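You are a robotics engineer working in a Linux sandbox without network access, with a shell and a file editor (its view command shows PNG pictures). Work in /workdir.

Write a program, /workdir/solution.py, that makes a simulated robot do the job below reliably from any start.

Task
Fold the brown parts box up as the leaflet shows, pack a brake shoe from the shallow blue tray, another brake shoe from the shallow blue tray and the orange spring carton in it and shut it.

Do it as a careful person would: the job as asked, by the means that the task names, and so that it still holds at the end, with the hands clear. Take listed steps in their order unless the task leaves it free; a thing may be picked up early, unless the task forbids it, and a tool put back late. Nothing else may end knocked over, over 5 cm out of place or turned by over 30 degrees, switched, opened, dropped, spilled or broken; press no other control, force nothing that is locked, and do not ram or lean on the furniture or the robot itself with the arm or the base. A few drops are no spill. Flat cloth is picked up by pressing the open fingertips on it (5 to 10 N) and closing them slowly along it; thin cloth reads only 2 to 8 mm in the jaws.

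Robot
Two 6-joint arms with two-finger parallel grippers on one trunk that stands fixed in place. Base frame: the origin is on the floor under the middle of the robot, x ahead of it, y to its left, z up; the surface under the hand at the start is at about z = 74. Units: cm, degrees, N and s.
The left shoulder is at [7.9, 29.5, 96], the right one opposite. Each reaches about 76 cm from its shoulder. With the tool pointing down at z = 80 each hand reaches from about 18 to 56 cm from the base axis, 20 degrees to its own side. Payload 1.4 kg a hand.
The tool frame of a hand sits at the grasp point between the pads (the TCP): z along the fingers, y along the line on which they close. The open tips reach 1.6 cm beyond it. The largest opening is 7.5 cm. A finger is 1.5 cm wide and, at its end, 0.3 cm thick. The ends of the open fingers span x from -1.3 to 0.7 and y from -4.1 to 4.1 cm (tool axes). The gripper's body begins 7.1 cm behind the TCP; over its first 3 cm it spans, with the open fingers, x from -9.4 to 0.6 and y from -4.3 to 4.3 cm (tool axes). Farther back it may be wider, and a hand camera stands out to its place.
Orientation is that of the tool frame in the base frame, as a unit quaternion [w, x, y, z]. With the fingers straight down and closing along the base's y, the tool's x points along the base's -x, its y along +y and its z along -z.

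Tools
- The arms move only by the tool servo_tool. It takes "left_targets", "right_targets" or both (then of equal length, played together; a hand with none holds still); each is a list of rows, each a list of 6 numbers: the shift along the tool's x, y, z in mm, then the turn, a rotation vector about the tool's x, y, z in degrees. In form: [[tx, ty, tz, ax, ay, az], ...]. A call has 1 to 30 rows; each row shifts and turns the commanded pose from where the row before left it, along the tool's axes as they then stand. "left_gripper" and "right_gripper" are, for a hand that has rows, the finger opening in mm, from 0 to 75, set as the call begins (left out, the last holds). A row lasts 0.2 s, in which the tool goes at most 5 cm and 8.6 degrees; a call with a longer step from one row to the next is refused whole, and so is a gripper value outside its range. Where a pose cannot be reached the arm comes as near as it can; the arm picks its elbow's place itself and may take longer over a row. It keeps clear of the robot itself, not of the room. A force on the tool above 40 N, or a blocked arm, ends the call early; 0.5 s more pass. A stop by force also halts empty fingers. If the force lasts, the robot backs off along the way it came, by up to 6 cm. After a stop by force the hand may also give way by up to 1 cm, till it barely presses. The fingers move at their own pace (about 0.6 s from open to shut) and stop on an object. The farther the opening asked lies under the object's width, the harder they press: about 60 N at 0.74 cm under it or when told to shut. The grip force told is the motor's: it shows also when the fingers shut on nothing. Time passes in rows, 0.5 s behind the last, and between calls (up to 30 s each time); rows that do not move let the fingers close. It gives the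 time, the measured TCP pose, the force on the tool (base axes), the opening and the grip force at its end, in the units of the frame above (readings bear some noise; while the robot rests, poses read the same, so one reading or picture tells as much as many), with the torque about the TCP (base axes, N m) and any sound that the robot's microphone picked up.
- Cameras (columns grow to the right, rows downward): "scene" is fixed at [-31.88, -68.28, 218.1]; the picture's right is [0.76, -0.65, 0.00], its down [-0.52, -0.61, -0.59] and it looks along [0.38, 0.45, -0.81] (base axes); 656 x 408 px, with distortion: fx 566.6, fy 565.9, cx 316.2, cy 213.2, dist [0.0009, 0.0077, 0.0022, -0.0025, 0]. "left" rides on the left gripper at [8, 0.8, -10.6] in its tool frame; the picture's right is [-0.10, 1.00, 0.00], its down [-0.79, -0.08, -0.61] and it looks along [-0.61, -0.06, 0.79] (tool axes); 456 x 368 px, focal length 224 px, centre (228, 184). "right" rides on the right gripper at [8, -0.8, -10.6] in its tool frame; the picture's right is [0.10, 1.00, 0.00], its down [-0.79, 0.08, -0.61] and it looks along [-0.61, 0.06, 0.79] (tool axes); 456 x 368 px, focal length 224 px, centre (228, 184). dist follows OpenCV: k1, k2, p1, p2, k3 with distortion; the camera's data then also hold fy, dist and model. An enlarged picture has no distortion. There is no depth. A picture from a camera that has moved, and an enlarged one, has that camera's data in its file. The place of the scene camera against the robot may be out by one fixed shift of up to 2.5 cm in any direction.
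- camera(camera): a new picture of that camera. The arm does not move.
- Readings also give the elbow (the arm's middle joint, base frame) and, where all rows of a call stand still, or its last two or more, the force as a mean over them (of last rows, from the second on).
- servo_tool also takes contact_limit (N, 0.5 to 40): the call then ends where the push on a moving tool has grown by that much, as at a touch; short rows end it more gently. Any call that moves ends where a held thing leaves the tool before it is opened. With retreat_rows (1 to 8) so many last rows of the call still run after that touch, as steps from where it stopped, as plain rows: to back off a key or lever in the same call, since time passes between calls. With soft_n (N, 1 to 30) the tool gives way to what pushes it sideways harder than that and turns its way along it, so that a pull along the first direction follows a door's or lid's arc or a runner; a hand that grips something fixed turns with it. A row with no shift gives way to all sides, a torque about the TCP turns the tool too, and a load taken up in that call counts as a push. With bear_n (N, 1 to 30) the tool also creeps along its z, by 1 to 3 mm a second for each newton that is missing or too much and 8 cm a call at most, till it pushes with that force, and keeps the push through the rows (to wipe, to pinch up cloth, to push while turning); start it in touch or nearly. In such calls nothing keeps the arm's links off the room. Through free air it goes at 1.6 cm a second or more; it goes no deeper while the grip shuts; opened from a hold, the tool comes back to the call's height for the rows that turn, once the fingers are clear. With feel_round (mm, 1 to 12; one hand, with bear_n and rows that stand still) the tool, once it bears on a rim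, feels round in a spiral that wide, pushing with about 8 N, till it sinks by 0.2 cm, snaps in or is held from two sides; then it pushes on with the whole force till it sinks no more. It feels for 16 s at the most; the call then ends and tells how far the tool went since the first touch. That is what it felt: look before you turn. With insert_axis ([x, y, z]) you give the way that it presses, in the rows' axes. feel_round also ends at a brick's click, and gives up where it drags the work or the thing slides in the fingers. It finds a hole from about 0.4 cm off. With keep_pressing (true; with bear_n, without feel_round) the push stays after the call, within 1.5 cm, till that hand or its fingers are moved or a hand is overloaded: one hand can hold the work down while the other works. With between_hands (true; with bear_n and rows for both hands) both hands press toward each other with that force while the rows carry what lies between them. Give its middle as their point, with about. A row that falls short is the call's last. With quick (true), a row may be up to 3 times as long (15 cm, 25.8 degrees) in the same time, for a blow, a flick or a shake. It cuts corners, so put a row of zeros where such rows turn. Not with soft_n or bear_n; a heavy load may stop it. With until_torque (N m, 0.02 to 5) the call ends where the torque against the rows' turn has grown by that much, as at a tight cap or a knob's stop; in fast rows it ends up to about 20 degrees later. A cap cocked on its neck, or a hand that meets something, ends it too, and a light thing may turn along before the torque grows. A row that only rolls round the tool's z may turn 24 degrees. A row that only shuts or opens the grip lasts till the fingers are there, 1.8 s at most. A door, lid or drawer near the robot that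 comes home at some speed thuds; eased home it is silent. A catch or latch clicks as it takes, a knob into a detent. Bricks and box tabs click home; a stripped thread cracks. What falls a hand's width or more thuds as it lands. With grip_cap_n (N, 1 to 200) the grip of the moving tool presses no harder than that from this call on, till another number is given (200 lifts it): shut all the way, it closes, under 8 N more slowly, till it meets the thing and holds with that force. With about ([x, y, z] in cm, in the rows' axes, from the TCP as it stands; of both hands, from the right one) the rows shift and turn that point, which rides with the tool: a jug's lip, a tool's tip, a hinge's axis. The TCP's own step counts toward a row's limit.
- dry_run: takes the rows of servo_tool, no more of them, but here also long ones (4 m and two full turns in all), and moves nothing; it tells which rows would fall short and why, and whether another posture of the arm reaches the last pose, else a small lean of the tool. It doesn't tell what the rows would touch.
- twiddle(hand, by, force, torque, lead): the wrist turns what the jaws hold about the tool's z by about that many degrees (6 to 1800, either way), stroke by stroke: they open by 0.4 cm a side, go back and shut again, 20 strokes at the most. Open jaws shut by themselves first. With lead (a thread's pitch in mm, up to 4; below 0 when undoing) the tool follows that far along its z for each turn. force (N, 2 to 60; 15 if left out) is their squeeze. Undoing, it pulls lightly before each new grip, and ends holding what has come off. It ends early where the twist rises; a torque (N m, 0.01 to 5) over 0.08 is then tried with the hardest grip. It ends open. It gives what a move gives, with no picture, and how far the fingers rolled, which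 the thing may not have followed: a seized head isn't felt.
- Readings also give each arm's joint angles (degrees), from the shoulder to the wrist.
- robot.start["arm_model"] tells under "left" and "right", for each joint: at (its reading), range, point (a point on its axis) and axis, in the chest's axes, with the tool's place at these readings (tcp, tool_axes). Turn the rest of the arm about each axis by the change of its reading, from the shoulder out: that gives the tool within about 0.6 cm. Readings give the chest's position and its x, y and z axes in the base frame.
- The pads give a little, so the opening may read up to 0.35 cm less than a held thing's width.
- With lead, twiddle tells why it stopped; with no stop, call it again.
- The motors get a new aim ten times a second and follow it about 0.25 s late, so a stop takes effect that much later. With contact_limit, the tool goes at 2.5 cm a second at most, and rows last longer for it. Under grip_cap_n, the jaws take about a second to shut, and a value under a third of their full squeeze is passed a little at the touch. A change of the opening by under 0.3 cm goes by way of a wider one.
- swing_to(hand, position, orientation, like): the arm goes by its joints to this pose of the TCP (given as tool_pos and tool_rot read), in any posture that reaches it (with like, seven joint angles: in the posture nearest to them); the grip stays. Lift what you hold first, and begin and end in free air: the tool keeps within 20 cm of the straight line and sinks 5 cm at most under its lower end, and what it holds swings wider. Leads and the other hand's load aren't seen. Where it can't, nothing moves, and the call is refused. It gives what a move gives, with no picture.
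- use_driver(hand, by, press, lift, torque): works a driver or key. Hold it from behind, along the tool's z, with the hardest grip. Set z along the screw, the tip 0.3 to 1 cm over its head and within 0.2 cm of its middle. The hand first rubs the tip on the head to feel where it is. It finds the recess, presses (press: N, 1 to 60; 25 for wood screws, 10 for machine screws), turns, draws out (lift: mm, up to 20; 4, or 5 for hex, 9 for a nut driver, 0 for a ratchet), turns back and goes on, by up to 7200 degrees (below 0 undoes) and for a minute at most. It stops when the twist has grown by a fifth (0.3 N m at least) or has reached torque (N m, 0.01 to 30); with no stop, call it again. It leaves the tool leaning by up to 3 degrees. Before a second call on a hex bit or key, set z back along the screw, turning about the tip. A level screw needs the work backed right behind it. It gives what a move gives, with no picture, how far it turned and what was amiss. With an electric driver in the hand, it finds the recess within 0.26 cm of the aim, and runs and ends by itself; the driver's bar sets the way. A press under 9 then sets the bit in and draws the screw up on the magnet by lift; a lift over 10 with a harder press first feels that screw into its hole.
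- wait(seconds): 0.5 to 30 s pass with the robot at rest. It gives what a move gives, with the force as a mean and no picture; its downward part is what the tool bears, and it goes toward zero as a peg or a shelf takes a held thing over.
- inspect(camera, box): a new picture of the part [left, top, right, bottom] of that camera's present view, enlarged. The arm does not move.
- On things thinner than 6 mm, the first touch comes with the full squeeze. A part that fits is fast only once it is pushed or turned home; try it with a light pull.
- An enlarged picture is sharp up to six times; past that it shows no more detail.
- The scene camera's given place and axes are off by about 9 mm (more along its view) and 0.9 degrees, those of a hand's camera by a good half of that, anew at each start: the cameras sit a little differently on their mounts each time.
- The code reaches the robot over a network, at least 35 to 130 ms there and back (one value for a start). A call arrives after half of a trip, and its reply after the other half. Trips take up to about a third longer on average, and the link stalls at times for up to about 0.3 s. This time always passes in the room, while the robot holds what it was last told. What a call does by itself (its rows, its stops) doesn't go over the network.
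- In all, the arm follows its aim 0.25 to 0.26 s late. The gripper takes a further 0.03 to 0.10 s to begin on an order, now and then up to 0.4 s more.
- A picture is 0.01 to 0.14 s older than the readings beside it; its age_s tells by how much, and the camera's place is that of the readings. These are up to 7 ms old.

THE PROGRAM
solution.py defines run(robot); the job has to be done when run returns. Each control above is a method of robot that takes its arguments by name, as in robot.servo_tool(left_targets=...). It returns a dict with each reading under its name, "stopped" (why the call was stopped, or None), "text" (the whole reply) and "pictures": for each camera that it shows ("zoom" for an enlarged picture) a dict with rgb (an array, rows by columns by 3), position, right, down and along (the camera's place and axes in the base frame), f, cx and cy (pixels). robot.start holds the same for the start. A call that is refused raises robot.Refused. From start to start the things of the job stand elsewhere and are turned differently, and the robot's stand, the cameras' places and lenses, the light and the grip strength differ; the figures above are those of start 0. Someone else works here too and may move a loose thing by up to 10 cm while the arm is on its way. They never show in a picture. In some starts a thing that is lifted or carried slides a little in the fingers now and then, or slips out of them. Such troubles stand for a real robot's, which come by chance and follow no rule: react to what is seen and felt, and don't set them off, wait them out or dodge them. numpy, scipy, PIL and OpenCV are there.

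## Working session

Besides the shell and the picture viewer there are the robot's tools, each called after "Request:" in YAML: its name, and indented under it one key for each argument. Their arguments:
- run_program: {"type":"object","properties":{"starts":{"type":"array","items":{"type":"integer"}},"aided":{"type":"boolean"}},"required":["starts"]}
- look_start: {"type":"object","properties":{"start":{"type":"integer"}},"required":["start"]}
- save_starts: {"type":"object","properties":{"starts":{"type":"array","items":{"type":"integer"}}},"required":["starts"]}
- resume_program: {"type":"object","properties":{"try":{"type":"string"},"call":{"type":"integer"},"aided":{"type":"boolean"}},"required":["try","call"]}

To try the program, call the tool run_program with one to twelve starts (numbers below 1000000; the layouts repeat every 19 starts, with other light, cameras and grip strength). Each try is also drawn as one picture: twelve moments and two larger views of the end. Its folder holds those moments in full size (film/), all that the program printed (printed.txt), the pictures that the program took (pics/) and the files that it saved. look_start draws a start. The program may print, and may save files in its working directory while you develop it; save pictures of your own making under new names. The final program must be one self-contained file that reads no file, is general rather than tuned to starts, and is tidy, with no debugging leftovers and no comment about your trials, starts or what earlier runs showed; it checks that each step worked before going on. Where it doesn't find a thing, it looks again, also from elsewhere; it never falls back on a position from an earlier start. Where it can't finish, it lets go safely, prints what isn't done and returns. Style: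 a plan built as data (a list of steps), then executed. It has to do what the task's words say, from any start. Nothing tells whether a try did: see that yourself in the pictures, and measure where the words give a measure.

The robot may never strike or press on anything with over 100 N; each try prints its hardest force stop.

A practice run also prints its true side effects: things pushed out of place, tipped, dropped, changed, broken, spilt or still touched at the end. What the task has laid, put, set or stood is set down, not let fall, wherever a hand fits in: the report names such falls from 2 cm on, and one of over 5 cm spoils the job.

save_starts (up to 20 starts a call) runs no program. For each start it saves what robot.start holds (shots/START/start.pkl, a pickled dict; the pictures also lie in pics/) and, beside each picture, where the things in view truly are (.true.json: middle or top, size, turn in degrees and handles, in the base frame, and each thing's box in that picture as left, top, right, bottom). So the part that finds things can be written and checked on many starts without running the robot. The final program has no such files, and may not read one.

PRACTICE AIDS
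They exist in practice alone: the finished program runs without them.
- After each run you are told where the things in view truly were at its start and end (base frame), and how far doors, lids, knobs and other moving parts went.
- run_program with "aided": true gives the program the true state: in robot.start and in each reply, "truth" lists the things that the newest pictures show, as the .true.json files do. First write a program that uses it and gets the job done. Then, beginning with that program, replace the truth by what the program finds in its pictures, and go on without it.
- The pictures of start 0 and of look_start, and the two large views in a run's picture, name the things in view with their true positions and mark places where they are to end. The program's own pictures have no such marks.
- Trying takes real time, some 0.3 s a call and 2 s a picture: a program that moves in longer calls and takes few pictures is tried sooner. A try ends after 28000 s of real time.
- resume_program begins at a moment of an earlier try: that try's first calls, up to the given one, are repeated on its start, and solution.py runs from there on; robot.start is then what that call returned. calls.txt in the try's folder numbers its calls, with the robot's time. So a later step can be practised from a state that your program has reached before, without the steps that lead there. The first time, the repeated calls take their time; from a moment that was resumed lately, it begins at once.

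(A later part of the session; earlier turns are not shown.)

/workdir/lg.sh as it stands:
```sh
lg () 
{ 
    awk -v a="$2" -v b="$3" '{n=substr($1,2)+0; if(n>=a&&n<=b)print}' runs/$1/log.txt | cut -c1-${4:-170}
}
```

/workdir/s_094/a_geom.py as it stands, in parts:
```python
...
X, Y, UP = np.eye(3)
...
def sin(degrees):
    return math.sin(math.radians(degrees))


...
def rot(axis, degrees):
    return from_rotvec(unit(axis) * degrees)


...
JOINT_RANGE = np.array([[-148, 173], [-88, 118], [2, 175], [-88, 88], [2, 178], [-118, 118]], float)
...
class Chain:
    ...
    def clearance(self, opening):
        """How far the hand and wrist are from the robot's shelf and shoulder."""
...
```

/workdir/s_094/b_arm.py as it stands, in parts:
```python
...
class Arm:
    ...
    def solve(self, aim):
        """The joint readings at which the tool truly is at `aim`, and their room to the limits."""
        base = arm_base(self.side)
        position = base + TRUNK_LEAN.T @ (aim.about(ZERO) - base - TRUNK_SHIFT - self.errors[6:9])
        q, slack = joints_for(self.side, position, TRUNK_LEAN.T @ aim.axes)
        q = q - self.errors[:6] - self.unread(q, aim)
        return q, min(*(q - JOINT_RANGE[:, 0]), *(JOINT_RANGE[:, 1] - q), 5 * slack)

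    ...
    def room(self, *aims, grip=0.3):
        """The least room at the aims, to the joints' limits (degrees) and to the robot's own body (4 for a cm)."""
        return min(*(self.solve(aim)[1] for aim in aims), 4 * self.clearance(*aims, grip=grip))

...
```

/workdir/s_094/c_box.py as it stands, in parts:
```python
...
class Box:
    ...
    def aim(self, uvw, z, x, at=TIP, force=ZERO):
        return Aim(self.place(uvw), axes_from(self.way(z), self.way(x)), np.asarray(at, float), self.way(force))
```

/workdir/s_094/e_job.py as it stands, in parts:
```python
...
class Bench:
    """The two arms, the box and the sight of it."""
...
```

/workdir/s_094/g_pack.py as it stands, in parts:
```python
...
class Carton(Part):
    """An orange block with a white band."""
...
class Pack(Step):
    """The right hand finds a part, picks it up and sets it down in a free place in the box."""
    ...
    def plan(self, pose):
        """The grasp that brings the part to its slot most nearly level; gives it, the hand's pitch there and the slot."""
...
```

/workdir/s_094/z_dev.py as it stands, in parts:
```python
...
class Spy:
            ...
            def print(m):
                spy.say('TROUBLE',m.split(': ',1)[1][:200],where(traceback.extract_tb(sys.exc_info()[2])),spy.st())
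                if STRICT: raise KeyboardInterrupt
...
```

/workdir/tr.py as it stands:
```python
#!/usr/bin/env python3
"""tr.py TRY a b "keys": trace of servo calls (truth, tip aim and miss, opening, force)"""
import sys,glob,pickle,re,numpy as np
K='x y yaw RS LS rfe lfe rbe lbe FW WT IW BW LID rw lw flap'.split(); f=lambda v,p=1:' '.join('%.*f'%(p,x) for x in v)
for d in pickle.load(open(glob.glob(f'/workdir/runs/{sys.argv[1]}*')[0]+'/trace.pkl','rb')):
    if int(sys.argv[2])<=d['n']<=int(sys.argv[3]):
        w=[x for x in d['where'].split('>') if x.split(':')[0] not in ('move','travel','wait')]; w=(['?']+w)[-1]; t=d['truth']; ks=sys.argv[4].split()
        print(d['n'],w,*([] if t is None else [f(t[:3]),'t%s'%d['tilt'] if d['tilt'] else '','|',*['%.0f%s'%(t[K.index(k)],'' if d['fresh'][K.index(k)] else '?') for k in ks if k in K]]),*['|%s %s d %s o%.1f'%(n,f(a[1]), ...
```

```bash
cd /workdir; cat s/c_box.py | sed -n 95,169p; cat s/z_dev.py | head -100
```

```text
class Shape:
    """The box in space for given values of STATE."""

    def __init__(self, values):
        placed = {'base': (rot(UP, values[2]), np.array([values[0], values[1], TABLE]))}
        hinges = [(UP, placed['base'][1])]
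        for name, angle in zip(STATE[3:], values[3:]):
            panel = PANELS[name]
            turn, shift = placed[panel.parent]
            axis, pivot = np.array([panel.out[1], -panel.out[0], 0.0]), np.array([*panel.crease, CARD / 2])
            folded = turn @ from_rotvec(axis * angle)
            placed[name] = folded, shift + (turn - folded) @ pivot
            hinges.append((turn @ axis, shift + turn @ pivot))
        self.turns, self.shifts = map(np.array, zip(*placed.values()))
        self.axes, self.pivots = map(np.array, zip(*hinges))
        turns = self.turns[BLANK.owner]
        self.points = np.einsum('nij,nj->ni', turns, BLANK.points) + self.shifts[BLANK.owner]
        self.outs, self.normals = np.einsum('nij,nj->ni', turns, BLANK.outs), turns[:, :, 2]

    def solids(self):
        return [solid @ turn.T + shift for solid, turn, shift in zip(BLANK.solids, self.turns, self.shifts)]

    def reach(self, origin, rays):
        """How far each ray gets before it meets a panel, as a multiple of its length."""
        starts = np.einsum('pji,pj->pi', self.turns, origin - self.shifts)[:, None]
        ways = rays @ self.turns
        lengths = (CARD / 2 - starts[..., 2]) / (ways[..., 2] + 1e-9)
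        met = BLANK.panel_at(starts + ways * lengths[..., None]) == np.arange(len(PANELS))[:, None]
        return np.where(met & (lengths > 0), lengths, np.inf).min(axis=0)

    def slopes(self, which, gradients):
        """How far the rim points `which` move along their `gradients` for a change in each value."""
        turning = np.cross(self.points[which], gradients) @ self.axes.T - gradients @ np.cross(self.axes, self.pivots).T
        return np.column_stack([gradients[:, :2], np.radians(turning)]) * BLANK.moves[which]


class Box:
    """Where the box is believed to lie, how far each crease is folded, and what may have changed since the last look."""

    def __init__(self):
        self.values = np.zeros(len(STATE))
        self.doubts = np.zeros(len(STATE))
        self.loose = np.ones(len(STATE))

    def __getitem__(self, key):
        return self.values[STATE.index(key)]

    def expect(self, key, value, doubt):
        self.values[STATE.index(key)], self.doubts[STATE.index(key)] = value, doubt

    def expect_all(self, values, doubt):
        for key, value in values.items():
            self.expect(key, value, doubt)

    def doubt(self, keys, doubt):
        self.expect_all({key: self[key] for key in keys}, doubt)

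    def lock(self, angles):
        for key, angle in angles.items():
            self.values[STATE.index(key)], self.loose[STATE.index(key)] = angle, 0

    def height(self):
        return Shape(self.values).points[:, 2].max() - TABLE

    def way(self, uvw):
        return rot(UP, self['yaw']) @ np.asarray(uvw, float)

    def place(self, uvw):
        return np.array([self['x'], self['y'], TABLE]) + self.way(uvw)

    def local(self, point):
        return rot(UP, -self['yaw']) @ (point - self.place(ZERO))

    def aim(self, uvw, z, x, at=TIP, force=ZERO):
        return Aim(self.place(uvw), axes_from(self.way(z), self.way(x)), np.asarray(at, float), self.way(force))


import sys,pickle,time,traceback,base64,zlib
np.set_printoptions(suppress=True,precision=1,linewidth=200)
SHORT={'x':'x','y':'y','yaw':'yaw','right side':'RS','left side':'LS','right front ear':'rfe','left front ear':'lfe','right back ear':'rbe','left back ear':'lbe','front wall':'FW','wall top':'WT','inner wall':'IW','back wall':'BW','lid':'LID','right lid wing':'rw','left lid wing':'lw','lid flap':'flap'}
class Spy:
    def __init__(self,robot):
        self.r=robot; self.start=robot.start; self.Refused=robot.Refused; self.T={}; self.n=0; self.log=open('log.txt','w'); self.data=[]; self.pics=[]; self.bench=None; self.trace=[]; self.note(robot.start)
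    def note(self,r):
        if 'time' in r: self.last=r
        self.now={t['name'].replace('brown parts box ',''):t for t in r.get('truth') or []}; self.T.update(self.now); self.all=r.get('truth') or []
        if r.get('heard'): self.say('   HEARD',r['heard'])
    def say(self,*a):
        self.log.write(' '.join(str(x) for x in ['[%d]'%self.n]+[round(x,2) if isinstance(x,float) else x for x in a])+'\n'); self.log.flush()
    def __getattr__(self,k):
        f=getattr(self.r,k)
        def g(**kw):
            r=f(**kw); self.n+=k!='dry_run'; self.note(r)
            if k in ('camera','inspect'): self.pics.append(r)
            elif self.bench:
                b=self.bench; A=[]
                for a in b.arms:
                    old=a.read,a.opening,a.heard; a.take(r); A.append((a.name+'_targets' in kw,b.box.local(a.aim.point),b.box.local(a.present(a.aim).point),a.opening,np.array(r[a.name+'_wrist_force']),rotvec(a.present(a.aim).axes@a.aim.axes.T))); a.read,a.opening,a.heard=old
                self.trace.append(dict(n=self.n,where=where(),truth=self.truth(),fresh=[k in self.now or k in POSE for k in STATE],tilt=self.T.get('brown parts box',{}).get('tilt'),belief=b.box.values.copy(),arms=A,parts=[(t['name'][:5],t['centre'],t['yaw'],t['tilt']) for t in self.all if 'shoe' in t['name'] or 'carton' in t['name']]))
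            if r.get('stopped') and 'left the tool' not in r['stopped']: self.say('   STOP',r['stopped'][:100],where())
            return r
        return g
    def truth(self):
        T=self.T; b=T.get('brown parts box')
        if not b: return None
        piv={'back wall':(0,9.15),'front wall':(0,-9.15),'left side':(-9.65,0),'right side':(9.65,0)}
        r=sum((complex(*T[k]['pivot'][:2])-complex(*b['centre'][:2]))*complex(*piv[k]).conjugate() for k in piv if k in self.now)
        yaw=float(np.clip(np.degrees(np.angle(r)),b['yaw']-.5,b['yaw']+.5)) if r else b['yaw']
        return np.array([*b['centre'][:2],yaw]+[T.get(k,{}).get('now',0) for k in STATE[3:]])
    def st(self,keys=None):
        t=self.truth()
        if t is None: return ''
        return '%s t%s '%(t[:3],self.T['brown parts box']['tilt'])+' '.join('%s%s=%.0f'%(SHORT[k],'' if k in self.now else '?',v) for k,v in zip(STATE[3:],t[3:]) if (SHORT[k] in keys.split() if keys else abs(v)>1.5))
def where(tb=None):
    return '>'.join('%s:%d'%(f.name,f.lineno) for f in (tb or traceback.extract_stack()) if 'solution' in f.filename and f.name not in ('g','where','run','carry_out','play','wrap','<module>'))
def state(b):
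    return dict(arms=[{k:v for k,v in vars(a).items() if k not in ('robot','other','reply','aim')}|dict(aim=tuple(a.aim)) for a in b.arms],values=b.box.values.copy(),loose=b.box.loose.copy(),doubts=b.box.doubts.copy(),spread=b.sight.spread.copy(),
        bench={k:v for k,v in vars(b).items() if k not in ('robot','box','arms','left','right','sight')})
def restore(b,s):
    for a,d in zip(b.arms,s['arms']): vars(a).update(d); a.aim=Aim(*d['aim'])
    b.box.values,b.box.doubts,b.sight.spread=s['values'].copy(),s['doubts'].copy(),s['spread'].copy(); vars(b).update(s['bench']); b.box.loose=s.get('loose',b.box.loose)
def after(cls,name,fn):
    old=getattr(cls,name)
    def wrap(s,*a,**k):
        r=old(s,*a,**k); fn(s,r,*a); return r
    setattr(cls,name,wrap)
def packed(n): return [{k:({c:dict(p,rgb=cv2.imencode('.png',p['rgb'])[1]) for c,p in x.items()} if k=='pictures' else x) for k,x in r.items()} for r in spy.pics[-n:]]
def run(robot):
    global spy,print
    spy=Spy(robot); FIRST=0
    if SAVED: spy.start=spy.wait(seconds=.5)
    bench=Bench(spy); t0=time.time(); shown=np.zeros(17); P=print
    if SAVED:
        c,FIRST,s=min(((c,f,pickle.loads(s)) for c,f,s in pickle.loads(zlib.decompress(base64.b64decode(SAVED)))),key=lambda e:sum(np.linalg.norm(a.read[0]-d['read'][0]) for a,d in zip(bench.arms,e[2]['arms'])))
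        restore(bench,s); spy.n+=c
    spy.bench=bench; fit0=Sight.fit
    def fit(s,views,doubts):
        pre=pickle.dumps(state(bench)); ok=fit0(s,views,doubts); t=spy.truth(); v=bench.box.values
        spy.data.append(dict(n=spy.n,state=pre,replies=packed(len(views)),doubts=doubts,truth=t,fresh=[k in spy.now or k in POSE for k in STATE],ok=ok))
        e=v-t if t is not None else 0*v
        ch=[i for i in range(3,17) if abs(v[i]-shown[i])>2.5 or (abs(e[i])>3 and STATE[i] in spy.now)]; shown[ch]=v[ch]
        spy.say('  look' if ok else '  LOOK FAILED',v[:3],'' if t is None else 'e%s'%e[:3],*['%s=%.0f'%(SHORT[STATE[i]],v[i])+('(%+.0f)'%e[i] if abs(e[i])>1.5 else '') for i in ch],'q%.2f,%.2f,%d'%s.quality)
        return ok
    Sight.fit=fit
    after(Crease,'grip',lambda s,r:spy.say('   held',s.held_at))
    lk0=Part.likeness; loc0=Part.locate; SC=[]
    def lk(s,*a): r=lk0(s,*a); SC.append(r.max()); return r
    def loc(s,view,*args):
        p=loc0(s,view,*args); tr=[np.array([*(np.array(t['centre'])+('shoe' in s.name)*1.5*rot(UP,t['yaw'])[:,1])[:2],t['yaw']]) for t in spy.all if s.name in t['name']]
        spy.data.append(dict(n=spy.n,state=pickle.dumps(state(bench)),replies=packed(1),part=type(s).__name__,args=args,truth=tr))
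        spy.say('  part %.2f'%max(SC[-13:]),p,'e%s'%wrapped(min((p-t for t in tr),key=lambda e:np.hypot(*e[:2])),180) if tr and p is not None else ''); return p
    Part.likeness=lk; Part.locate=loc
    after(Pack,'pick_up',lambda s,r,*a:spy.say('   opening',s.right.opening))
    after(Pack,'bring',lambda s,r,pick,pitch,slot:spy.say('   brought' if r else '   LOST',pitch,s.box.place((*slot[:2],0))[:2]))
    exec(HOOKS,globals())
    states={}
    try:
        for index,(what,kind,settings) in list(enumerate(PLAN))[FIRST:LAST]:
            states[index]=(spy.n,pickle.dumps(state(bench))); spy.say('STEP',index,what,'t=%.0f/%.0f'%(spy.last['time'],time.time()-t0))
            step=kind(bench,**settings)
            def print(m):
                spy.say('TROUBLE',m.split(': ',1)[1][:200],where(traceback.extract_tb(sys.exc_info()[2])),spy.st())
                if STRICT: raise KeyboardInterrupt
            if not carry_out(bench,what,step): spy.say('FAILED',what); break
        else: states[index+1]=(spy.n,pickle.dumps(state(bench))); spy.say('ALL DONE')
    except KeyboardInterrupt: pass
    except Exception: spy.say(traceback.format_exc()[-900:])
    spy.camera(camera='scene'); spy.say('END',spy.st(),'t=%.0f/%.0f'%(spy.last['time'],time.time()-t0))
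    pickle.dump(spy.trace,open('trace.pkl','wb')); pickle.dump(states,open('states.pkl','wb')); pickle.dump(spy.data,open('looks.pkl','wb'))
```

```bash
cd /workdir; sed -n 1,60p s/c_box.py; cat b.py; cat fake.py | head -70
```

```text
# ---------------------------------------------------------------- the box

def mirrored(points):
    return [(-u, v) for u, v in points[::-1]]


def symmetric(points):
    return points + mirrored(points)


# The blank's frame: u toward the right side, v toward the lid, w up from the table.
CARD = 0.3
SIDE = [(9.65, -8.83), (14.75, -8.83), (14.75, 8.83), (9.65, 8.83)]
FRONT_EAR = [(9.97, -8.83), (9.97, -14.74), (13.55, -14.74), (14.55, -12.78), (14.55, -8.83)]
BACK_EAR = [(14.55, 8.83), (14.55, 12.63), (13.55, 14.6), (9.97, 14.6), (9.97, 8.83)]
WING = [(9.25, 14.88), (10.08, 15.05), (10.93, 15.63), (11.78, 16.56), (12.63, 17.88),
        (13.48, 19.58), (13.48, 29.2), (9.25, 30.85)]
SLOT = [(3.48, -8.72), (7.13, -8.72), (7.13, -8.25), (3.48, -8.25)]


class Panel(NamedTuple):
    parent: str
    crease: tuple  # the middle of its crease
    out: tuple     # the way from the crease to its free edge
    outline: list


PANELS = {
    'base': Panel('', (0, 0), (0, 0), symmetric([(9.65, -9.15), (9.65, 9.15)])),
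    'right side': Panel('base', (9.65, 0), (1, 0), SIDE),
    'left side': Panel('base', (-9.65, 0), (-1, 0), mirrored(SIDE)),
    'right front ear': Panel('right side', (12.26, -8.83), (0, -1), FRONT_EAR),
    'left front ear': Panel('left side', (-12.26, -8.83), (0, -1), mirrored(FRONT_EAR)),
    'right back ear': Panel('right side', (12.26, 8.83), (0, 1), BACK_EAR),
    'left back ear': Panel('left side', (-12.26, 8.83), (0, 1), mirrored(BACK_EAR)),
    'front wall': Panel('base', (0, -9.15), (0, -1), symmetric([(9.8, -14.26), (9.8, -9.65), (9.65, -9.15)])),
    'wall top': Panel('front wall', (0, -14.26), (0, -1), symmetric([(9.35, -14.93), (9.35, -14.26)])),
    'inner wall': Panel('wall top', (0, -14.93), (0, -1), symmetric(
        [(3.55, -19.77), (3.75, -20.07), (6.85, -20.07), (7.05, -19.77), (9.05, -19.77), (9.35, -14.93)])),
    'back wall': Panel('base', (0, 9.15), (0, 1), symmetric([(9.65, 9.15), (9.65, 14.26)])),
    'lid': Panel('back wall', (0, 14.26), (0, 1), symmetric([(9.25, 14.26), (9.25, 31.58)])),
    'right lid wing': Panel('lid', (9.25, 22.9), (1, 0), WING),
    'left lid wing': Panel('lid', (-9.25, 22.9), (-1, 0), mirrored(WING)),
    'lid flap': Panel('lid', (0, 31.58), (0, 1), symmetric([(8.7, 31.58), (7.55, 35.8)])),
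}
POSE = ('x', 'y', 'yaw')
STATE = POSE + tuple(PANELS)[1:]
FOLD_RANGE = np.array([(-50 if 'ear' in name else -1, {'wall top': 96, 'inner wall': 126, 'lid': 97}.get(name, 91))
                       for name in STATE[3:]])
SET = 0.59  # the share of its deepest fold that a crease keeps when it was held there


def possible(values):
    """The values, with every fold within its range."""
    return np.concatenate([values[:3], np.clip(values[3:len(STATE)], *FOLD_RANGE.T), values[len(STATE):]])


def lineage(name):
    return [name] + lineage(PANELS[name].parent) if name else []
#!/usr/bin/env python3
"""b.py [final] | [last=N] [from=TRY:STEP] [strict] [hooks=file]"""
import sys,glob,pickle,base64,zlib,py_compile
A=dict((a.split('=')+[''])[:2] for a in sys.argv[1:])
src=''.join(open(f).read() for f in sorted(glob.glob('/workdir/s/[a-y]_*.py')))
if 'final' not in A:
    S=[]
    for e in A['from'].split(',') if 'from' in A else []:
        t,first=e.split(':'); first=int(first); d=glob.glob(f'/workdir/runs/{t}*')[0]
        call,saved=pickle.load(open(d+'/states.pkl','rb'))[first]; print(d.split('/')[-1],'call',call); S.append((call,int(A.get('step',first)),saved))
    saved=S and base64.b64encode(zlib.compress(pickle.dumps(S)))
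    src+=open('/workdir/s/z_dev.py').read()+f"\nLAST,STRICT={A.get('last')},{'strict' in A}\nSAVED={saved!r}\nHOOKS={open(A['hooks']).read() if 'hooks' in A else ''!r}\n"
open(A.get('out','/workdir/solution.py'),'w').write(src); py_compile.compile(A.get('out','/workdir/solution.py'),doraise=True)
"""offline check of reach on all layouts: a robot that follows every command, a sight that sees what is expected"""
exec(open('/tmp/lib.py').read()); import traceback
BOX=[(37,21,15),(30,16,-7),(38.5,23.3,3),(34.9,12.5,-13),(35.9,16.4,-12),(27.2,23.4,-19),(35.8,14.8,21),(30.8,20.2,7),(37.4,15,16),(33.6,25.7,12),(30,10.1,13),(45.2,24.9,31),(33.1,17.9,-4),(28.9,23.2,-20),(25.9,13.6,-1),(28.7,26.6,19),(34.6,24.8,-34),(37.9,22.6,8),(40.8,26.2,1)]
class Fake:
    Refused=KeyError
    def __init__(s,n): s.start=pickle.load(open(f'shots/{n}/start.pkl','rb')); s.r=dict(s.start); s.r['stopped']=None; s.r['heard']='click'; s.n=0
    def wait(s,**k): return s.r
    swing_to=wait
    def servo_tool(s,**k):
        s.n+=1
        for h in ('left','right'):
            w,x,y,z=s.r[h+'_tool_rot']; R=Rotation.from_quat([x,y,z,w]); p=np.array(s.r[h+'_tool_pos'],float)
            for row in k.get(h+'_targets',[]):
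                p=p+R.apply(row[:3])/10; R=R*Rotation.from_rotvec(row[3:],degrees=True)
                q,sl=joints_for(1 if h=='left' else -1,p,R.as_matrix()); m=Chain(1 if h=='left' else -1,q).clearance(max(s.r[h+"_opening"],k.get(h+"_gripper",0)/10)); room=min(*(q-JOINT_RANGE[:,0]),*(JOINT_RANGE[:,1]-q),5*sl)
                if m<.4 or room<0:
                    key=('guard' if m<.4 else 'joint',h,s.what,[f.name+':%d'%f.lineno for f in traceback.extract_stack() if re.search('/[e-p]_',f.filename)][-1]); s.warn[key]=min(s.warn.get(key,99),round(float(m if m<.4 else room),1))
            x,y,z,w=R.as_quat(); s.r[h+'_tool_rot']=[w,x,y,z]; s.r[h+'_tool_pos']=p
            if h+'_gripper' in k: s.r[h+'_opening']=max(.2 if h=='left' else .8,k[h+'_gripper']/10)
        return s.r
looks=[0]
def look(s,*a,**k): looks[0]+=1; return 0
Bench.look=look; Sight.fingertips=lambda s,a:0; View=lambda *a,**k:0; g0=Crease.grip
def grip(s): g0(s); s.held_at=1.7
Crease.grip=grip; pr0=Arm.present
Arm.present=lambda s,a=FREE:a if a.force.any() else pr0(s,a); f0=Pack.find
def find(s):
    if not b.packed:
        l=Part.locate; Part.locate=lambda *a:None
        try: f0(s)
        except Trouble as e:
            if 'seen' not in str(e): o.append('LOOKOUT')
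        Part.locate=l; b.survey()
    return f0(s)
Pack.find=find; r0=Crease.roll
def roll(s,*a): r0(s,*a); o.append('%.0f'%s.box[s.panel])
Crease.roll=roll
def items(n):
    T={}
    for f in glob.glob(f'shots/{n}/pics/*.true.json'):
        j=json.load(open(f))
        for t in (j if isinstance(j,list) else j['things']): T[(t['name'],*t.get('centre',[0]))]=t
    S=sorted((t for t in T.values() if 'shoe' in t['name']),key=lambda t:t['yaw'])
    return [np.array([*(np.array(t['centre'])+1.5*rot(UP,t['yaw'])[:,1])[:2],t['yaw']]) for t in S]+[np.array([*(2*np.array(S[0]['centre'])-S[1]['centre'])[:2],S[0]['yaw']])]
Pack.holding=lambda s:True; p0=Pack.bring
def bring(s,pick,pitch,slot):
    H=pick.about(ZERO)+HAND@pick.axes.T; 'v' in sys.argv and o.append('%s p%d x%s u%.1f v%.1f y%.0f;'%(pick.point[:2].round(),pitch,(pick.axes[:2,0]*9).round(),*slot[:2],H[H[:,2]<85,1].min(initial=0))+'SWAY%.0f'%(57*pick.axes[2,1])*int(abs(pick.axes[2,1])>.01)); s.flip=pick.axes[:2,0]@(cos(I[len(b.packed)][2]),sin(I[len(b.packed)][2]))<0; return p0(s,pick,pitch,slot)
Pack.bring=bring; c0=Pack.check
def check(s,pitch,slot):
    I[len(b.packed)]=np.array([*b.box.place((*slot[:2],0))[:2],slot[2]+b.box['yaw']]); return c0(s,pitch,slot)
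Pack.check=check; Part.locate=lambda *a:I[[p[0] for p in PLAN].index(rb.what)-16]
for n in eval(sys.argv[1]):
    I=items(n)
    def match(s,v): s.box.values[:3]=BOX[n]; return True
    FindBox.match=match; rb=Fake(n); rb.warn={}; b=Bench(rb); o=[]
    for what,kind,st in PLAN:
        rb.what=what; looks[0]=0
        try:
            step=kind(b,**st)
            def go():
                if not step.done(): step.prepare(); step.act()
            go()
            if kind is Calibrate: o.append(looks[0])
            if not step.done(): o.append('NOT DONE '+what)
        except Trouble as e: o.append((what,str(e),[f.name+':%d'%f.lineno for f in traceback.extract_tb(e.__traceback__)][2:-1])); break
    print(n,rb.n,*o,rb.warn or '')
```

```bash
cd /workdir; . ./lg.sh; lg 094_start94 528 552 200; ls runs/094_start94 runs/094_start94/film; cat > /tmp/mv.py <<'E'
import glob,pickle,numpy as np
for f in sorted(glob.glob('/workdir/runs/0[6-9]*/trace.pkl')):
    T=pickle.load(open(f,'rb')); last={}
    if not any('pick_up' in d['where'] for d in T) or not any(d.get('parts') for d in T): continue
    out=[]
    for a,b in zip(T,T[1:]):
        if len(a.get('parts',[]))==len(b.get('parts',[])) and ('find' in b['where'] or 'pick_up' in b['where'] or not ('bring' in b['where'] or 'check' in b['where'] or 'tuck' in b['where'] or 'lower' in b['where'])):
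            for p,q in zip(a['parts'],b['parts']):
                if p[0]==q[0] and 2.5<np.linalg.norm(np.array(p[1])-q[1]): out.append('%d %s %s %s->%s %.0f->%.0f'%(b['n'],b['where'].split('>')[1:3],p[0],np.round(p[1]),np.round(q[1],1),p[2],q[2]))
    print(f.split('/')[-2],*out[:2])
E
python3 /tmp/mv.py | cut -c1-250
```

```text
[532]    brought 20 [33.9 13.6]
[534]   look [35.1 14.4 -2.4] e[ 1.1 -0.3 -0.6] rbe=85(-3) WT=84(-4) IW=96(+5) flap=57(+6) q0.99,0.98,63
[535]   part 0.67 [33.8 12.5 92. ] e[ 1.2 -0.9  5. ]
[535] STEP 18 pack the spring carton t=1058/1174
[537]   part 0.00 None 
[539]   part 0.69 [ 65.6  -7.6 274. ] e[ 1.3 -0.3  6. ]
[541]   part 0.74 [ 65.4  -7.8 268. ] e[ 1.1 -0.5  0. ]
[548]    opening 6.76
[550]   part 0.67 [ 71.2  -6.8 274. ] e[ 1.7 -0.3  2. ]
[550] TROUBLE the spring carton lies out of reach act:1560>find:1581>approach:1591>plan:1633 [34.  14.7 -1.8] t0 RS=89 LS?=89 rfe=90 lfe=90 rbe?=88 lbe?=87 FW=89 WT=88 IW=92 BW?=36 rw=89 lw=90 flap=51
runs/094_start94:
calls.txt
film
film.png
log.txt
looks.pkl
pics
printed.txt
solution.py
states.pkl
trace.pkl

runs/094_start94/film:
00_0s.png
01_41s.png
02_83s.png
03_134s.png
04_196s.png
05_282s.png
06_392s.png
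07_553s.png
08_721s.png
09_890s.png
10_1048s.png
11_1142s.png
091_start42
091_start49
093_start57 572 ['pick_up:1611', 'travel:292'] brake [ 42. -13.  75.]->[ 35.  -12.6  75.4] -86->-86
093_start61 590 ['travel:292', 'move:271'] brake [ 37. -24.  75.]->[ 32.2 -24.9  75.4] 81->86
093_start66
093_start75
094_start76
094_start78
094_start82 520 ['find:1581', 'approach:1591'] orang [ 22. -23.  75.]->[ 27.4 -22.9  75.4] -96->-96
094_start84
094_start86
094_start87 539 ['pick_up:1640', 'move:271'] brake [ 56. -14.  75.]->[ 53.4 -13.9  75.4] -98->-99
094_start91
094_start92
094_start94 546 ['pick_up:1644', 'move:271'] orang [64. -7. 75.]->[67.5 -6.7 75.4] 88->93
```

```bash
cd /workdir; ./tr.py 094_start94 535 550 "parts r" | cut -c1-220; ls runs/094_start94/pics | tail -12; cat runs/094_start94/printed.txt | tail -5; python3 - <<'E'
import glob,json,numpy as np
for n in range(19):
    T={}
    for f in glob.glob(f'/workdir/shots/{n}/pics/*.true.json'):
        j=json.load(open(f))
        for t in (j if isinstance(j,list) else j['things']): T[(t['name'],*t.get('centre',[0]))]=t
    print(n,*['%s %s %.0f;'%(t['name'][:7],np.round(t['centre'][:2]).astype(int),t['yaw']) for t in sorted(T.values(),key=lambda t:t['name']) if any(k in t['name'] for k in ('shoe','orange','blue tray'))], [t['size'] for t in T.values() if 'blue tray' in t['name']][:1-min(n,1)])
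E
```

```text
536 find:1580 34.0 14.7 -1.9  | |R -3.7 -31.6 19.0 d -0.0 -0.2 -0.1 o7.5 r -0 0 0 b 39.7 12.7 75.3 91 t0; b 34.1 13.3 75.3 87 t0; o 64.3 -7.3 75.4 88 t0;
538 find:1580 34.0 14.7 -1.9  | |R 2.2 -29.4 19.0 d 0.0 -0.1 0.1 o7.5 r -0 -0 0 b 39.7 12.7 75.3 91 t0; b 34.1 13.3 75.3 87 t0; o 64.3 -7.3 75.4 88 t0;
540 approach:1591 34.0 14.7 -1.8  | |R 31.6 -20.4 8.1 d -0.0 -0.1 0.1 o7.5 r -0 0 -0 b 39.7 12.7 75.3 91 t0; b 34.1 13.3 75.3 87 t0; o 64.3 -7.3 75.4 88 t0;
542 pick_up:1640 34.0 14.7 -1.8  | |R 31.6 -20.4 8.1 d 0.0 -0.1 -0.0 o6.8 r -0 0 -0 b 39.7 12.7 75.3 91 t0; b 34.1 13.3 75.3 87 t0; o 64.3 -7.3 75.4 88 t0;
543 pick_up:1641 34.0 14.7 -1.8  | |R 31.5 -20.7 5.0 d 0.1 -0.3 0.2 o6.8 r 0 -0 -0 b 39.7 12.7 75.3 91 t0; b 34.1 13.3 75.3 87 t0; o 64.3 -7.3 75.4 88 t0;
544 pick_up:1642 34.0 14.7 -1.8  | |R 31.5 -20.7 2.8 d 0.2 -0.2 0.1 o6.8 r 0 -0 -0 b 39.7 12.7 75.3 91 t0; b 34.1 13.3 75.3 87 t0; o 64.3 -7.3 75.4 88 t0;
545 pick_up:1643 34.0 14.7 -1.8  | |R 31.5 -20.7 2.0 d 0.1 -0.2 0.1 o6.8 r 0 -0 -0 b 39.7 12.7 75.3 91 t0; b 34.1 13.3 75.3 87 t0; o 64.3 -7.3 75.4 88 t0;
546 pick_up:1644 34.0 14.7 -1.8  | |R 31.5 -20.7 2.0 d 0.4 -0.1 0.3 o0.0 r -0 -1 -0 b 39.7 12.7 75.3 91 t0; b 34.1 13.3 75.3 87 t0; o 67.5 -6.7 75.4 93 t0;
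547 pick_up:1646 34.0 14.7 -1.8  | |R 31.5 -20.7 2.0 d 0.2 -0.1 0.0 o6.8 r -0 -0 0 b 39.7 12.7 75.3 91 t0; b 34.1 13.3 75.3 87 t0; o 69.5 -6.5 75.4 92 t0;
548 pick_up:1647 34.0 14.7 -1.8  | |R 31.5 -20.7 8.0 d -0.1 -0.3 -0.5 o6.8 r -0 0 0 b 39.7 12.7 75.3 91 t0; b 34.1 13.3 75.3 87 t0; o 69.5 -6.5 75.4 92 t0;
549 find:1580 34.0 14.7 -1.8  | |R 12.1 -25.9 19.0 d 0.1 -0.2 -0.0 o7.5 r -0 0 -0 b 39.7 12.7 75.3 91 t0; b 34.1 13.3 75.3 87 t0; o 69.5 -6.5 75.4 92 t0;
627_right.json
627_right.png
629_right.json
629_right.png
637_left.json
637_left.png
638_right.json
638_right.png
640_right.json
640_right.png
646_scene.json
646_scene.png
0 brake s [ 42 -13] -86; brake s [ 33 -13] -93; orange  [ 23 -13] -93; shallow [ 33 -13] -89; [[15.0, 32.0, 1.0]]
1 brake s [ 43 -18] -99; brake s [ 34 -16] -106; orange  [ 24 -14] -106; shallow [ 34 -16] -102; []
2 brake s [ 34 -11] -106; brake s [ 43 -13] -99; orange  [25 -9] -106; shallow [ 34 -11] -102; []
3 brake s [ 39 -23] -96; brake s [ 49 -23] -89; orange  [ 30 -22] -96; shallow [ 39 -23] -92; []
4 brake s [ 27 -23] 88; brake s [ 37 -24] 81; orange  [ 46 -25] 81; shallow [ 37 -24] 85; []
5 brake s [ 32 -14] 70; brake s [ 41 -17] 63; orange  [ 50 -21] 63; shallow [ 41 -17] 67; []
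6 brake s [ 32 -23] -96; brake s [ 41 -23] -89; shallow [ 32 -23] -92; []
7 brake s [ 38 -18] -86; brake s [ 47 -16] -79; orange  [ 28 -19] -86; []
8 brake s [ 49 -21] -85; brake s [ 58 -20] -78; orange  [ 40 -23] -85; shallow [ 49 -21] -81; []
9 brake s [ 45 -12] -81; brake s [ 36 -13] -88; orange  [ 26 -14] -88; []
10 brake s [ 38 -29] -97; brake s [ 47 -30] -90; orange  [ 28 -28] -97; shallow [ 38 -29] -93; []
11 brake s [ 47 -11] -106; brake s [ 56 -13] -99; orange  [38 -9] -106; []
12 brake s [ 37 -21] 109; brake s [ 46 -19] 102; orange  [ 55 -16] 102; []
13 brake s [ 47 -15] -97; brake s [ 38 -14] -104; orange  [ 28 -12] -104; shallow [ 38 -14] -100; []
14 brake s [ 33 -22] -84; brake s [ 43 -20] -77; orange  [ 24 -24] -84; shallow [ 33 -22] -80; []
15 brake s [ 30 -15] -178; brake s [ 31 -24] -171; orange  [29 -5] -178; shallow [ 30 -15] -174; []
16 brake s [ 51 -13] -82; brake s [ 42 -14] -89; orange  [ 32 -14] -89; shallow [ 42 -14] -85; []
17 brake s [ 48 -16] -87; brake s [ 39 -16] -94; orange  [ 30 -16] -94; []
18 brake s [55 -8] 88; brake s [45 -8] 95; orange  [64 -7] 88; []
```

```bash
cd /workdir; cat > /tmp/rch.py <<'E'
exec(open('/tmp/lib.py').read())
class R:
    start=pickle.load(open('/workdir/shots/18/start.pkl','rb')); Refused=KeyError
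b=Bench(R); b.box.values[:3]=(34.5,14.5,-2)
for n,kind,c in [(3,Shoe,(49,-23,-89)),(5,Carton,(50,-21,63)),(8,Shoe,(58,-20,-78)),(11,Shoe,(56,-13,-99)),(12,Carton,(55,-16,102)),(16,Shoe,(51,-13,-82)),(18,Shoe,(55,-8,88)),(18,Carton,(64.3,-7.3,88)),(18,Carton,(56,-7.3,88)),(18,Carton,(53,-7.3,88)),(0,Carton,(23,-13,-93)),(14,Carton,(22,-23,-96)),(2,Carton,(25,-9,-106)),(15,Carton,(29,-5,-178))]:
    s=Pack(b,part=kind()); p=np.array(c,float)
    if kind is Shoe: p[:2]+=1.5*rot(UP,p[2])[:2,1]
    pick,pitch,slot=s.plan(p)
    print(n,kind.name,c,'sway %.0f'%np.degrees(np.arcsin(pick.axes[2,1])),'z',pick.axes[:,2].round(2),pitch,s.droop)
s=Pack(b,part=Carton())
for x in (64.3,67,69,71):
  for flip in (0,180):
    print(x,flip,[(pitch,next((sw for sw in sorted(range(-60,61,2),key=abs) if b.right.room(*[s.aim(np.array([x,-7.3,88+flip]),h-2*abs(sin(sw)),pitch,sw) for h in (.8,4)])>3),None)) for pitch in (0,8,16,24,32)])
E
python3 /tmp/rch.py; sed -n 60,155p s/a_geom.py | grep -n -A8 "^HAND"
```

```text
3 brake shoe (49, -23, -89) sway 0 z [-0.    0.14 -0.99] 8 0.0
5 spring carton (50, -21, 63) sway 0 z [ 0.16  0.3  -0.94] 20 0.0
8 brake shoe (58, -20, -78) sway -8 z [ 0.11  0.16 -0.98] 8 0.0
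11 brake shoe (56, -13, -99) sway 0 z [ 0.06  0.4  -0.91] 24 0.0
12 spring carton (55, -16, 102) sway 0 z [ 0.01 -0.07 -1.  ] 4 0.0
16 brake shoe (51, -13, -82) sway 0 z [-0.02  0.14 -0.99] 8 0.0
18 brake shoe (55, -8, 88) sway 0 z [ 0.01  0.34 -0.94] 20 0.0
18 spring carton (64.3, -7.3, 88) sway -20 z [ 0.32  0.46 -0.83] 28 0.0
18 spring carton (56, -7.3, 88) sway 0 z [ 0.02  0.47 -0.88] 28 0.0
18 spring carton (53, -7.3, 88) sway 0 z [-0.   -0.07 -1.  ] 4 0.0
0 spring carton (23, -13, -93) sway 8 z [-0.13  0.08 -0.99] 4 0.0
14 spring carton (22, -23, -96) sway 16 z [-0.27  0.1  -0.96] 4 0.0
2 spring carton (25, -9, -106) sway 0 z [ 0.02  0.07 -1.  ] 4 0.0
15 spring carton (29, -5, -178) sway 0 z [ 0.07  0.   -1.  ] 4 0.0
64.3 0 [(0, -22), (8, -26), (16, -50), (24, None), (32, None)]
64.3 180 [(0, 32), (8, 28), (16, 24), (24, 20), (32, 18)]
67 0 [(0, -28), (8, -32), (16, -44), (24, None), (32, None)]
67 180 [(0, 40), (8, 34), (16, 30), (24, 26), (32, 24)]
69 0 [(0, -34), (8, -36), (16, -42), (24, -58), (32, None)]
69 180 [(0, 46), (8, 40), (16, 36), (24, 32), (32, 30)]
71 0 [(0, -38), (8, -42), (16, -46), (24, -56), (32, None)]
71 180 [(0, 52), (8, 46), (16, 40), (24, 38), (32, 36)]
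21:HAND = np.vstack([PALM, WRIST, CAMERA])
22-# What the robot keeps clear of itself: middles and radii; y counts in half openings of the jaws.
23-BALLS = np.array([(8.2, 0, -12, 1.8), (-3.8, 0, -17, 2.7), (-7.5, 0, -7.9, 3.9), (-1.7, 0, -7.1, 3.7)]
24-                 + [(x, side, z, radius) for side in (1, -1)
25-                    for x, z, radius in ((-7.5, -7.9, 3.4), (-1.7, -7.1, 3.2), (-0.55, -2.9, 1.8), (0, 1, 0.6))])
26-
27-
28-def arm_base(side):
29-    return np.array([6.0, 30.0 * side, 96.0])
```

```bash
cd /workdir; cat > /tmp/rch.py <<'E'
exec(open('/tmp/lib.py').read())
class R:
    start=pickle.load(open('/workdir/shots/18/start.pkl','rb')); Refused=KeyError
b=Bench(R); b.box.values[:3]=(34.5,14.5,-2)
s=Pack(b,part=Carton()); print(JOINT_RANGE.T)
for x,y,yaw in ((22.5,-23,-96),(21,-23,-96),(19,-23,-96),(17,-23,-96),(23,-13,-93),(21,-13,-93),(23,-24,-84)):
  for flip in (0,180):
    o=[]
    for hs in ((.5,),(.5,6.5)):
      for pitch in (0,8,16):
        sw=next((sw for sw in sorted(range(-60,61,2),key=abs) if b.right.room(*[s.aim(np.array([x,y,yaw+flip]),h,pitch,sw) for h in hs],grip=6.8)>3),None); o.append(sw)
    a=s.aim(np.array([x,y,yaw+flip]),6.5,0,0)
    print(x,y,flip,o,b.right.solve(a),round(b.right.clearance(a,grip=6.8),1))
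E
python3 /tmp/rch.py; for n in 6 14 0; do grep -h -o '"name": "orange[^}]*' shots/$n/pics/*.true.json | head -1; done; ls runs | grep -E 'start(6|25|44|63|82|14|33|52|71|90|0|19|38|57|76)$' | tail -12
```

```text
[[-148.  -88.    2.  -88.    2. -118.]
 [ 173.  118.  175.   88.  178.  118.]]
22.5 -23 0 [-10, -12, -12, -10, -12, -12] (array([ 33.54,  -1.61, 145.35,  36.39,  89.42, -50.67]), np.float64(29.6451776749945)) 0.7
22.5 -23 180 [16, 14, 14, 16, 14, 14] (array([  9.92, -11.16, 153.53,  37.97,  89.74, 105.72]), np.float64(12.28196987972946)) 0.7
21 -23 0 [-24, -24, -24, -34, -34, -34] (array([ 36.  ,  -4.45, 147.94,  36.64,  89.38, -48.2 ]), np.float64(27.057536823414722)) -0.8
21 -23 180 [26, 24, 22, 34, 34, 34] (array([ 10.89, -15.22, 156.3 ,  39.28,  89.72, 106.69]), np.float64(11.31056394624511)) -0.8
19 -23 0 [None, None, None, None, None, None] (array([ 39.81,  -8.32, 151.15,  37.27,  89.32, -44.4 ]), np.float64(23.849270884353814)) -2.3
19 -23 180 [None, None, None, None, None, None] (array([ 12.53, -21.18, 159.77,  41.79,  89.69, 108.33]), np.float64(9.672298550114292)) -2.3
17 -23 0 [None, None, None, None, None, None] (array([ 44.34, -12.23, 154.05,  38.25,  89.25, -39.86]), np.float64(20.95045778170615)) -2.3
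17 -23 180 [None, None, None, None, None, None] (array([ 14.75, -27.86, 162.9 ,  45.36,  89.65, 110.55]), np.float64(7.453880139109231)) -2.2
23 -13 0 [-8, -8, -8, -8, -8, -8] (array([ 50.97,  12.36, 129.39,  38.06,  89.17, -36.23]), np.float64(45.61388329487369)) 1.1
23 -13 180 [32, 36, 42, 32, 36, 42] (array([ 37.24,  -0.01, 143.75,  36.3 ,  89.28, 130.04]), np.float64(-12.03617586097593)) 1.1
21 -13 0 [-24, -24, -24, -36, -36, -36] (array([ 54.36,   9.99, 132.31,  37.47,  89.13, -32.84]), np.float64(42.692595064942026)) -0.9
21 -13 180 [34, 40, 44, 34, 40, 44] (array([ 40.77,  -3.53, 147.06,  36.5 ,  89.24, 133.56]), np.float64(-15.557483646167299)) -0.9
23 -24 0 [-14, -12, -10, -14, -12, -10] (array([ 31.71,  -3.55, 147.18,  36.53,  89.45, -64.49]), np.float64(27.822350478977228)) 1.1
23 -24 180 [6, 8, 8, 6, 8, 8] (array([  5.96,  -7.96, 151.09,  37.21,  89.81,  89.76]), np.float64(23.90668219909898)) 1.3
"name": "orange spring carton", "centre": [24.0, -23.9, 75.4], "size": [7.5, 4.0, 2.0], "yaw": -84.0, "tilt": 0, "foot_top_z": [74.4, 76.4], "box": [0, 56, 28, 96]
"name": "orange spring carton", "centre": [23.2, -13.2, 75.4], "size": [7.5, 4.0, 2.0], "yaw": -93.0, "tilt": 0, "foot_top_z": [74.4, 76.4]
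084_start14
085_start14
087_start19
088_start0
089_start38
090_start38
091_start38
093_start57
094_start76
094_start82
```

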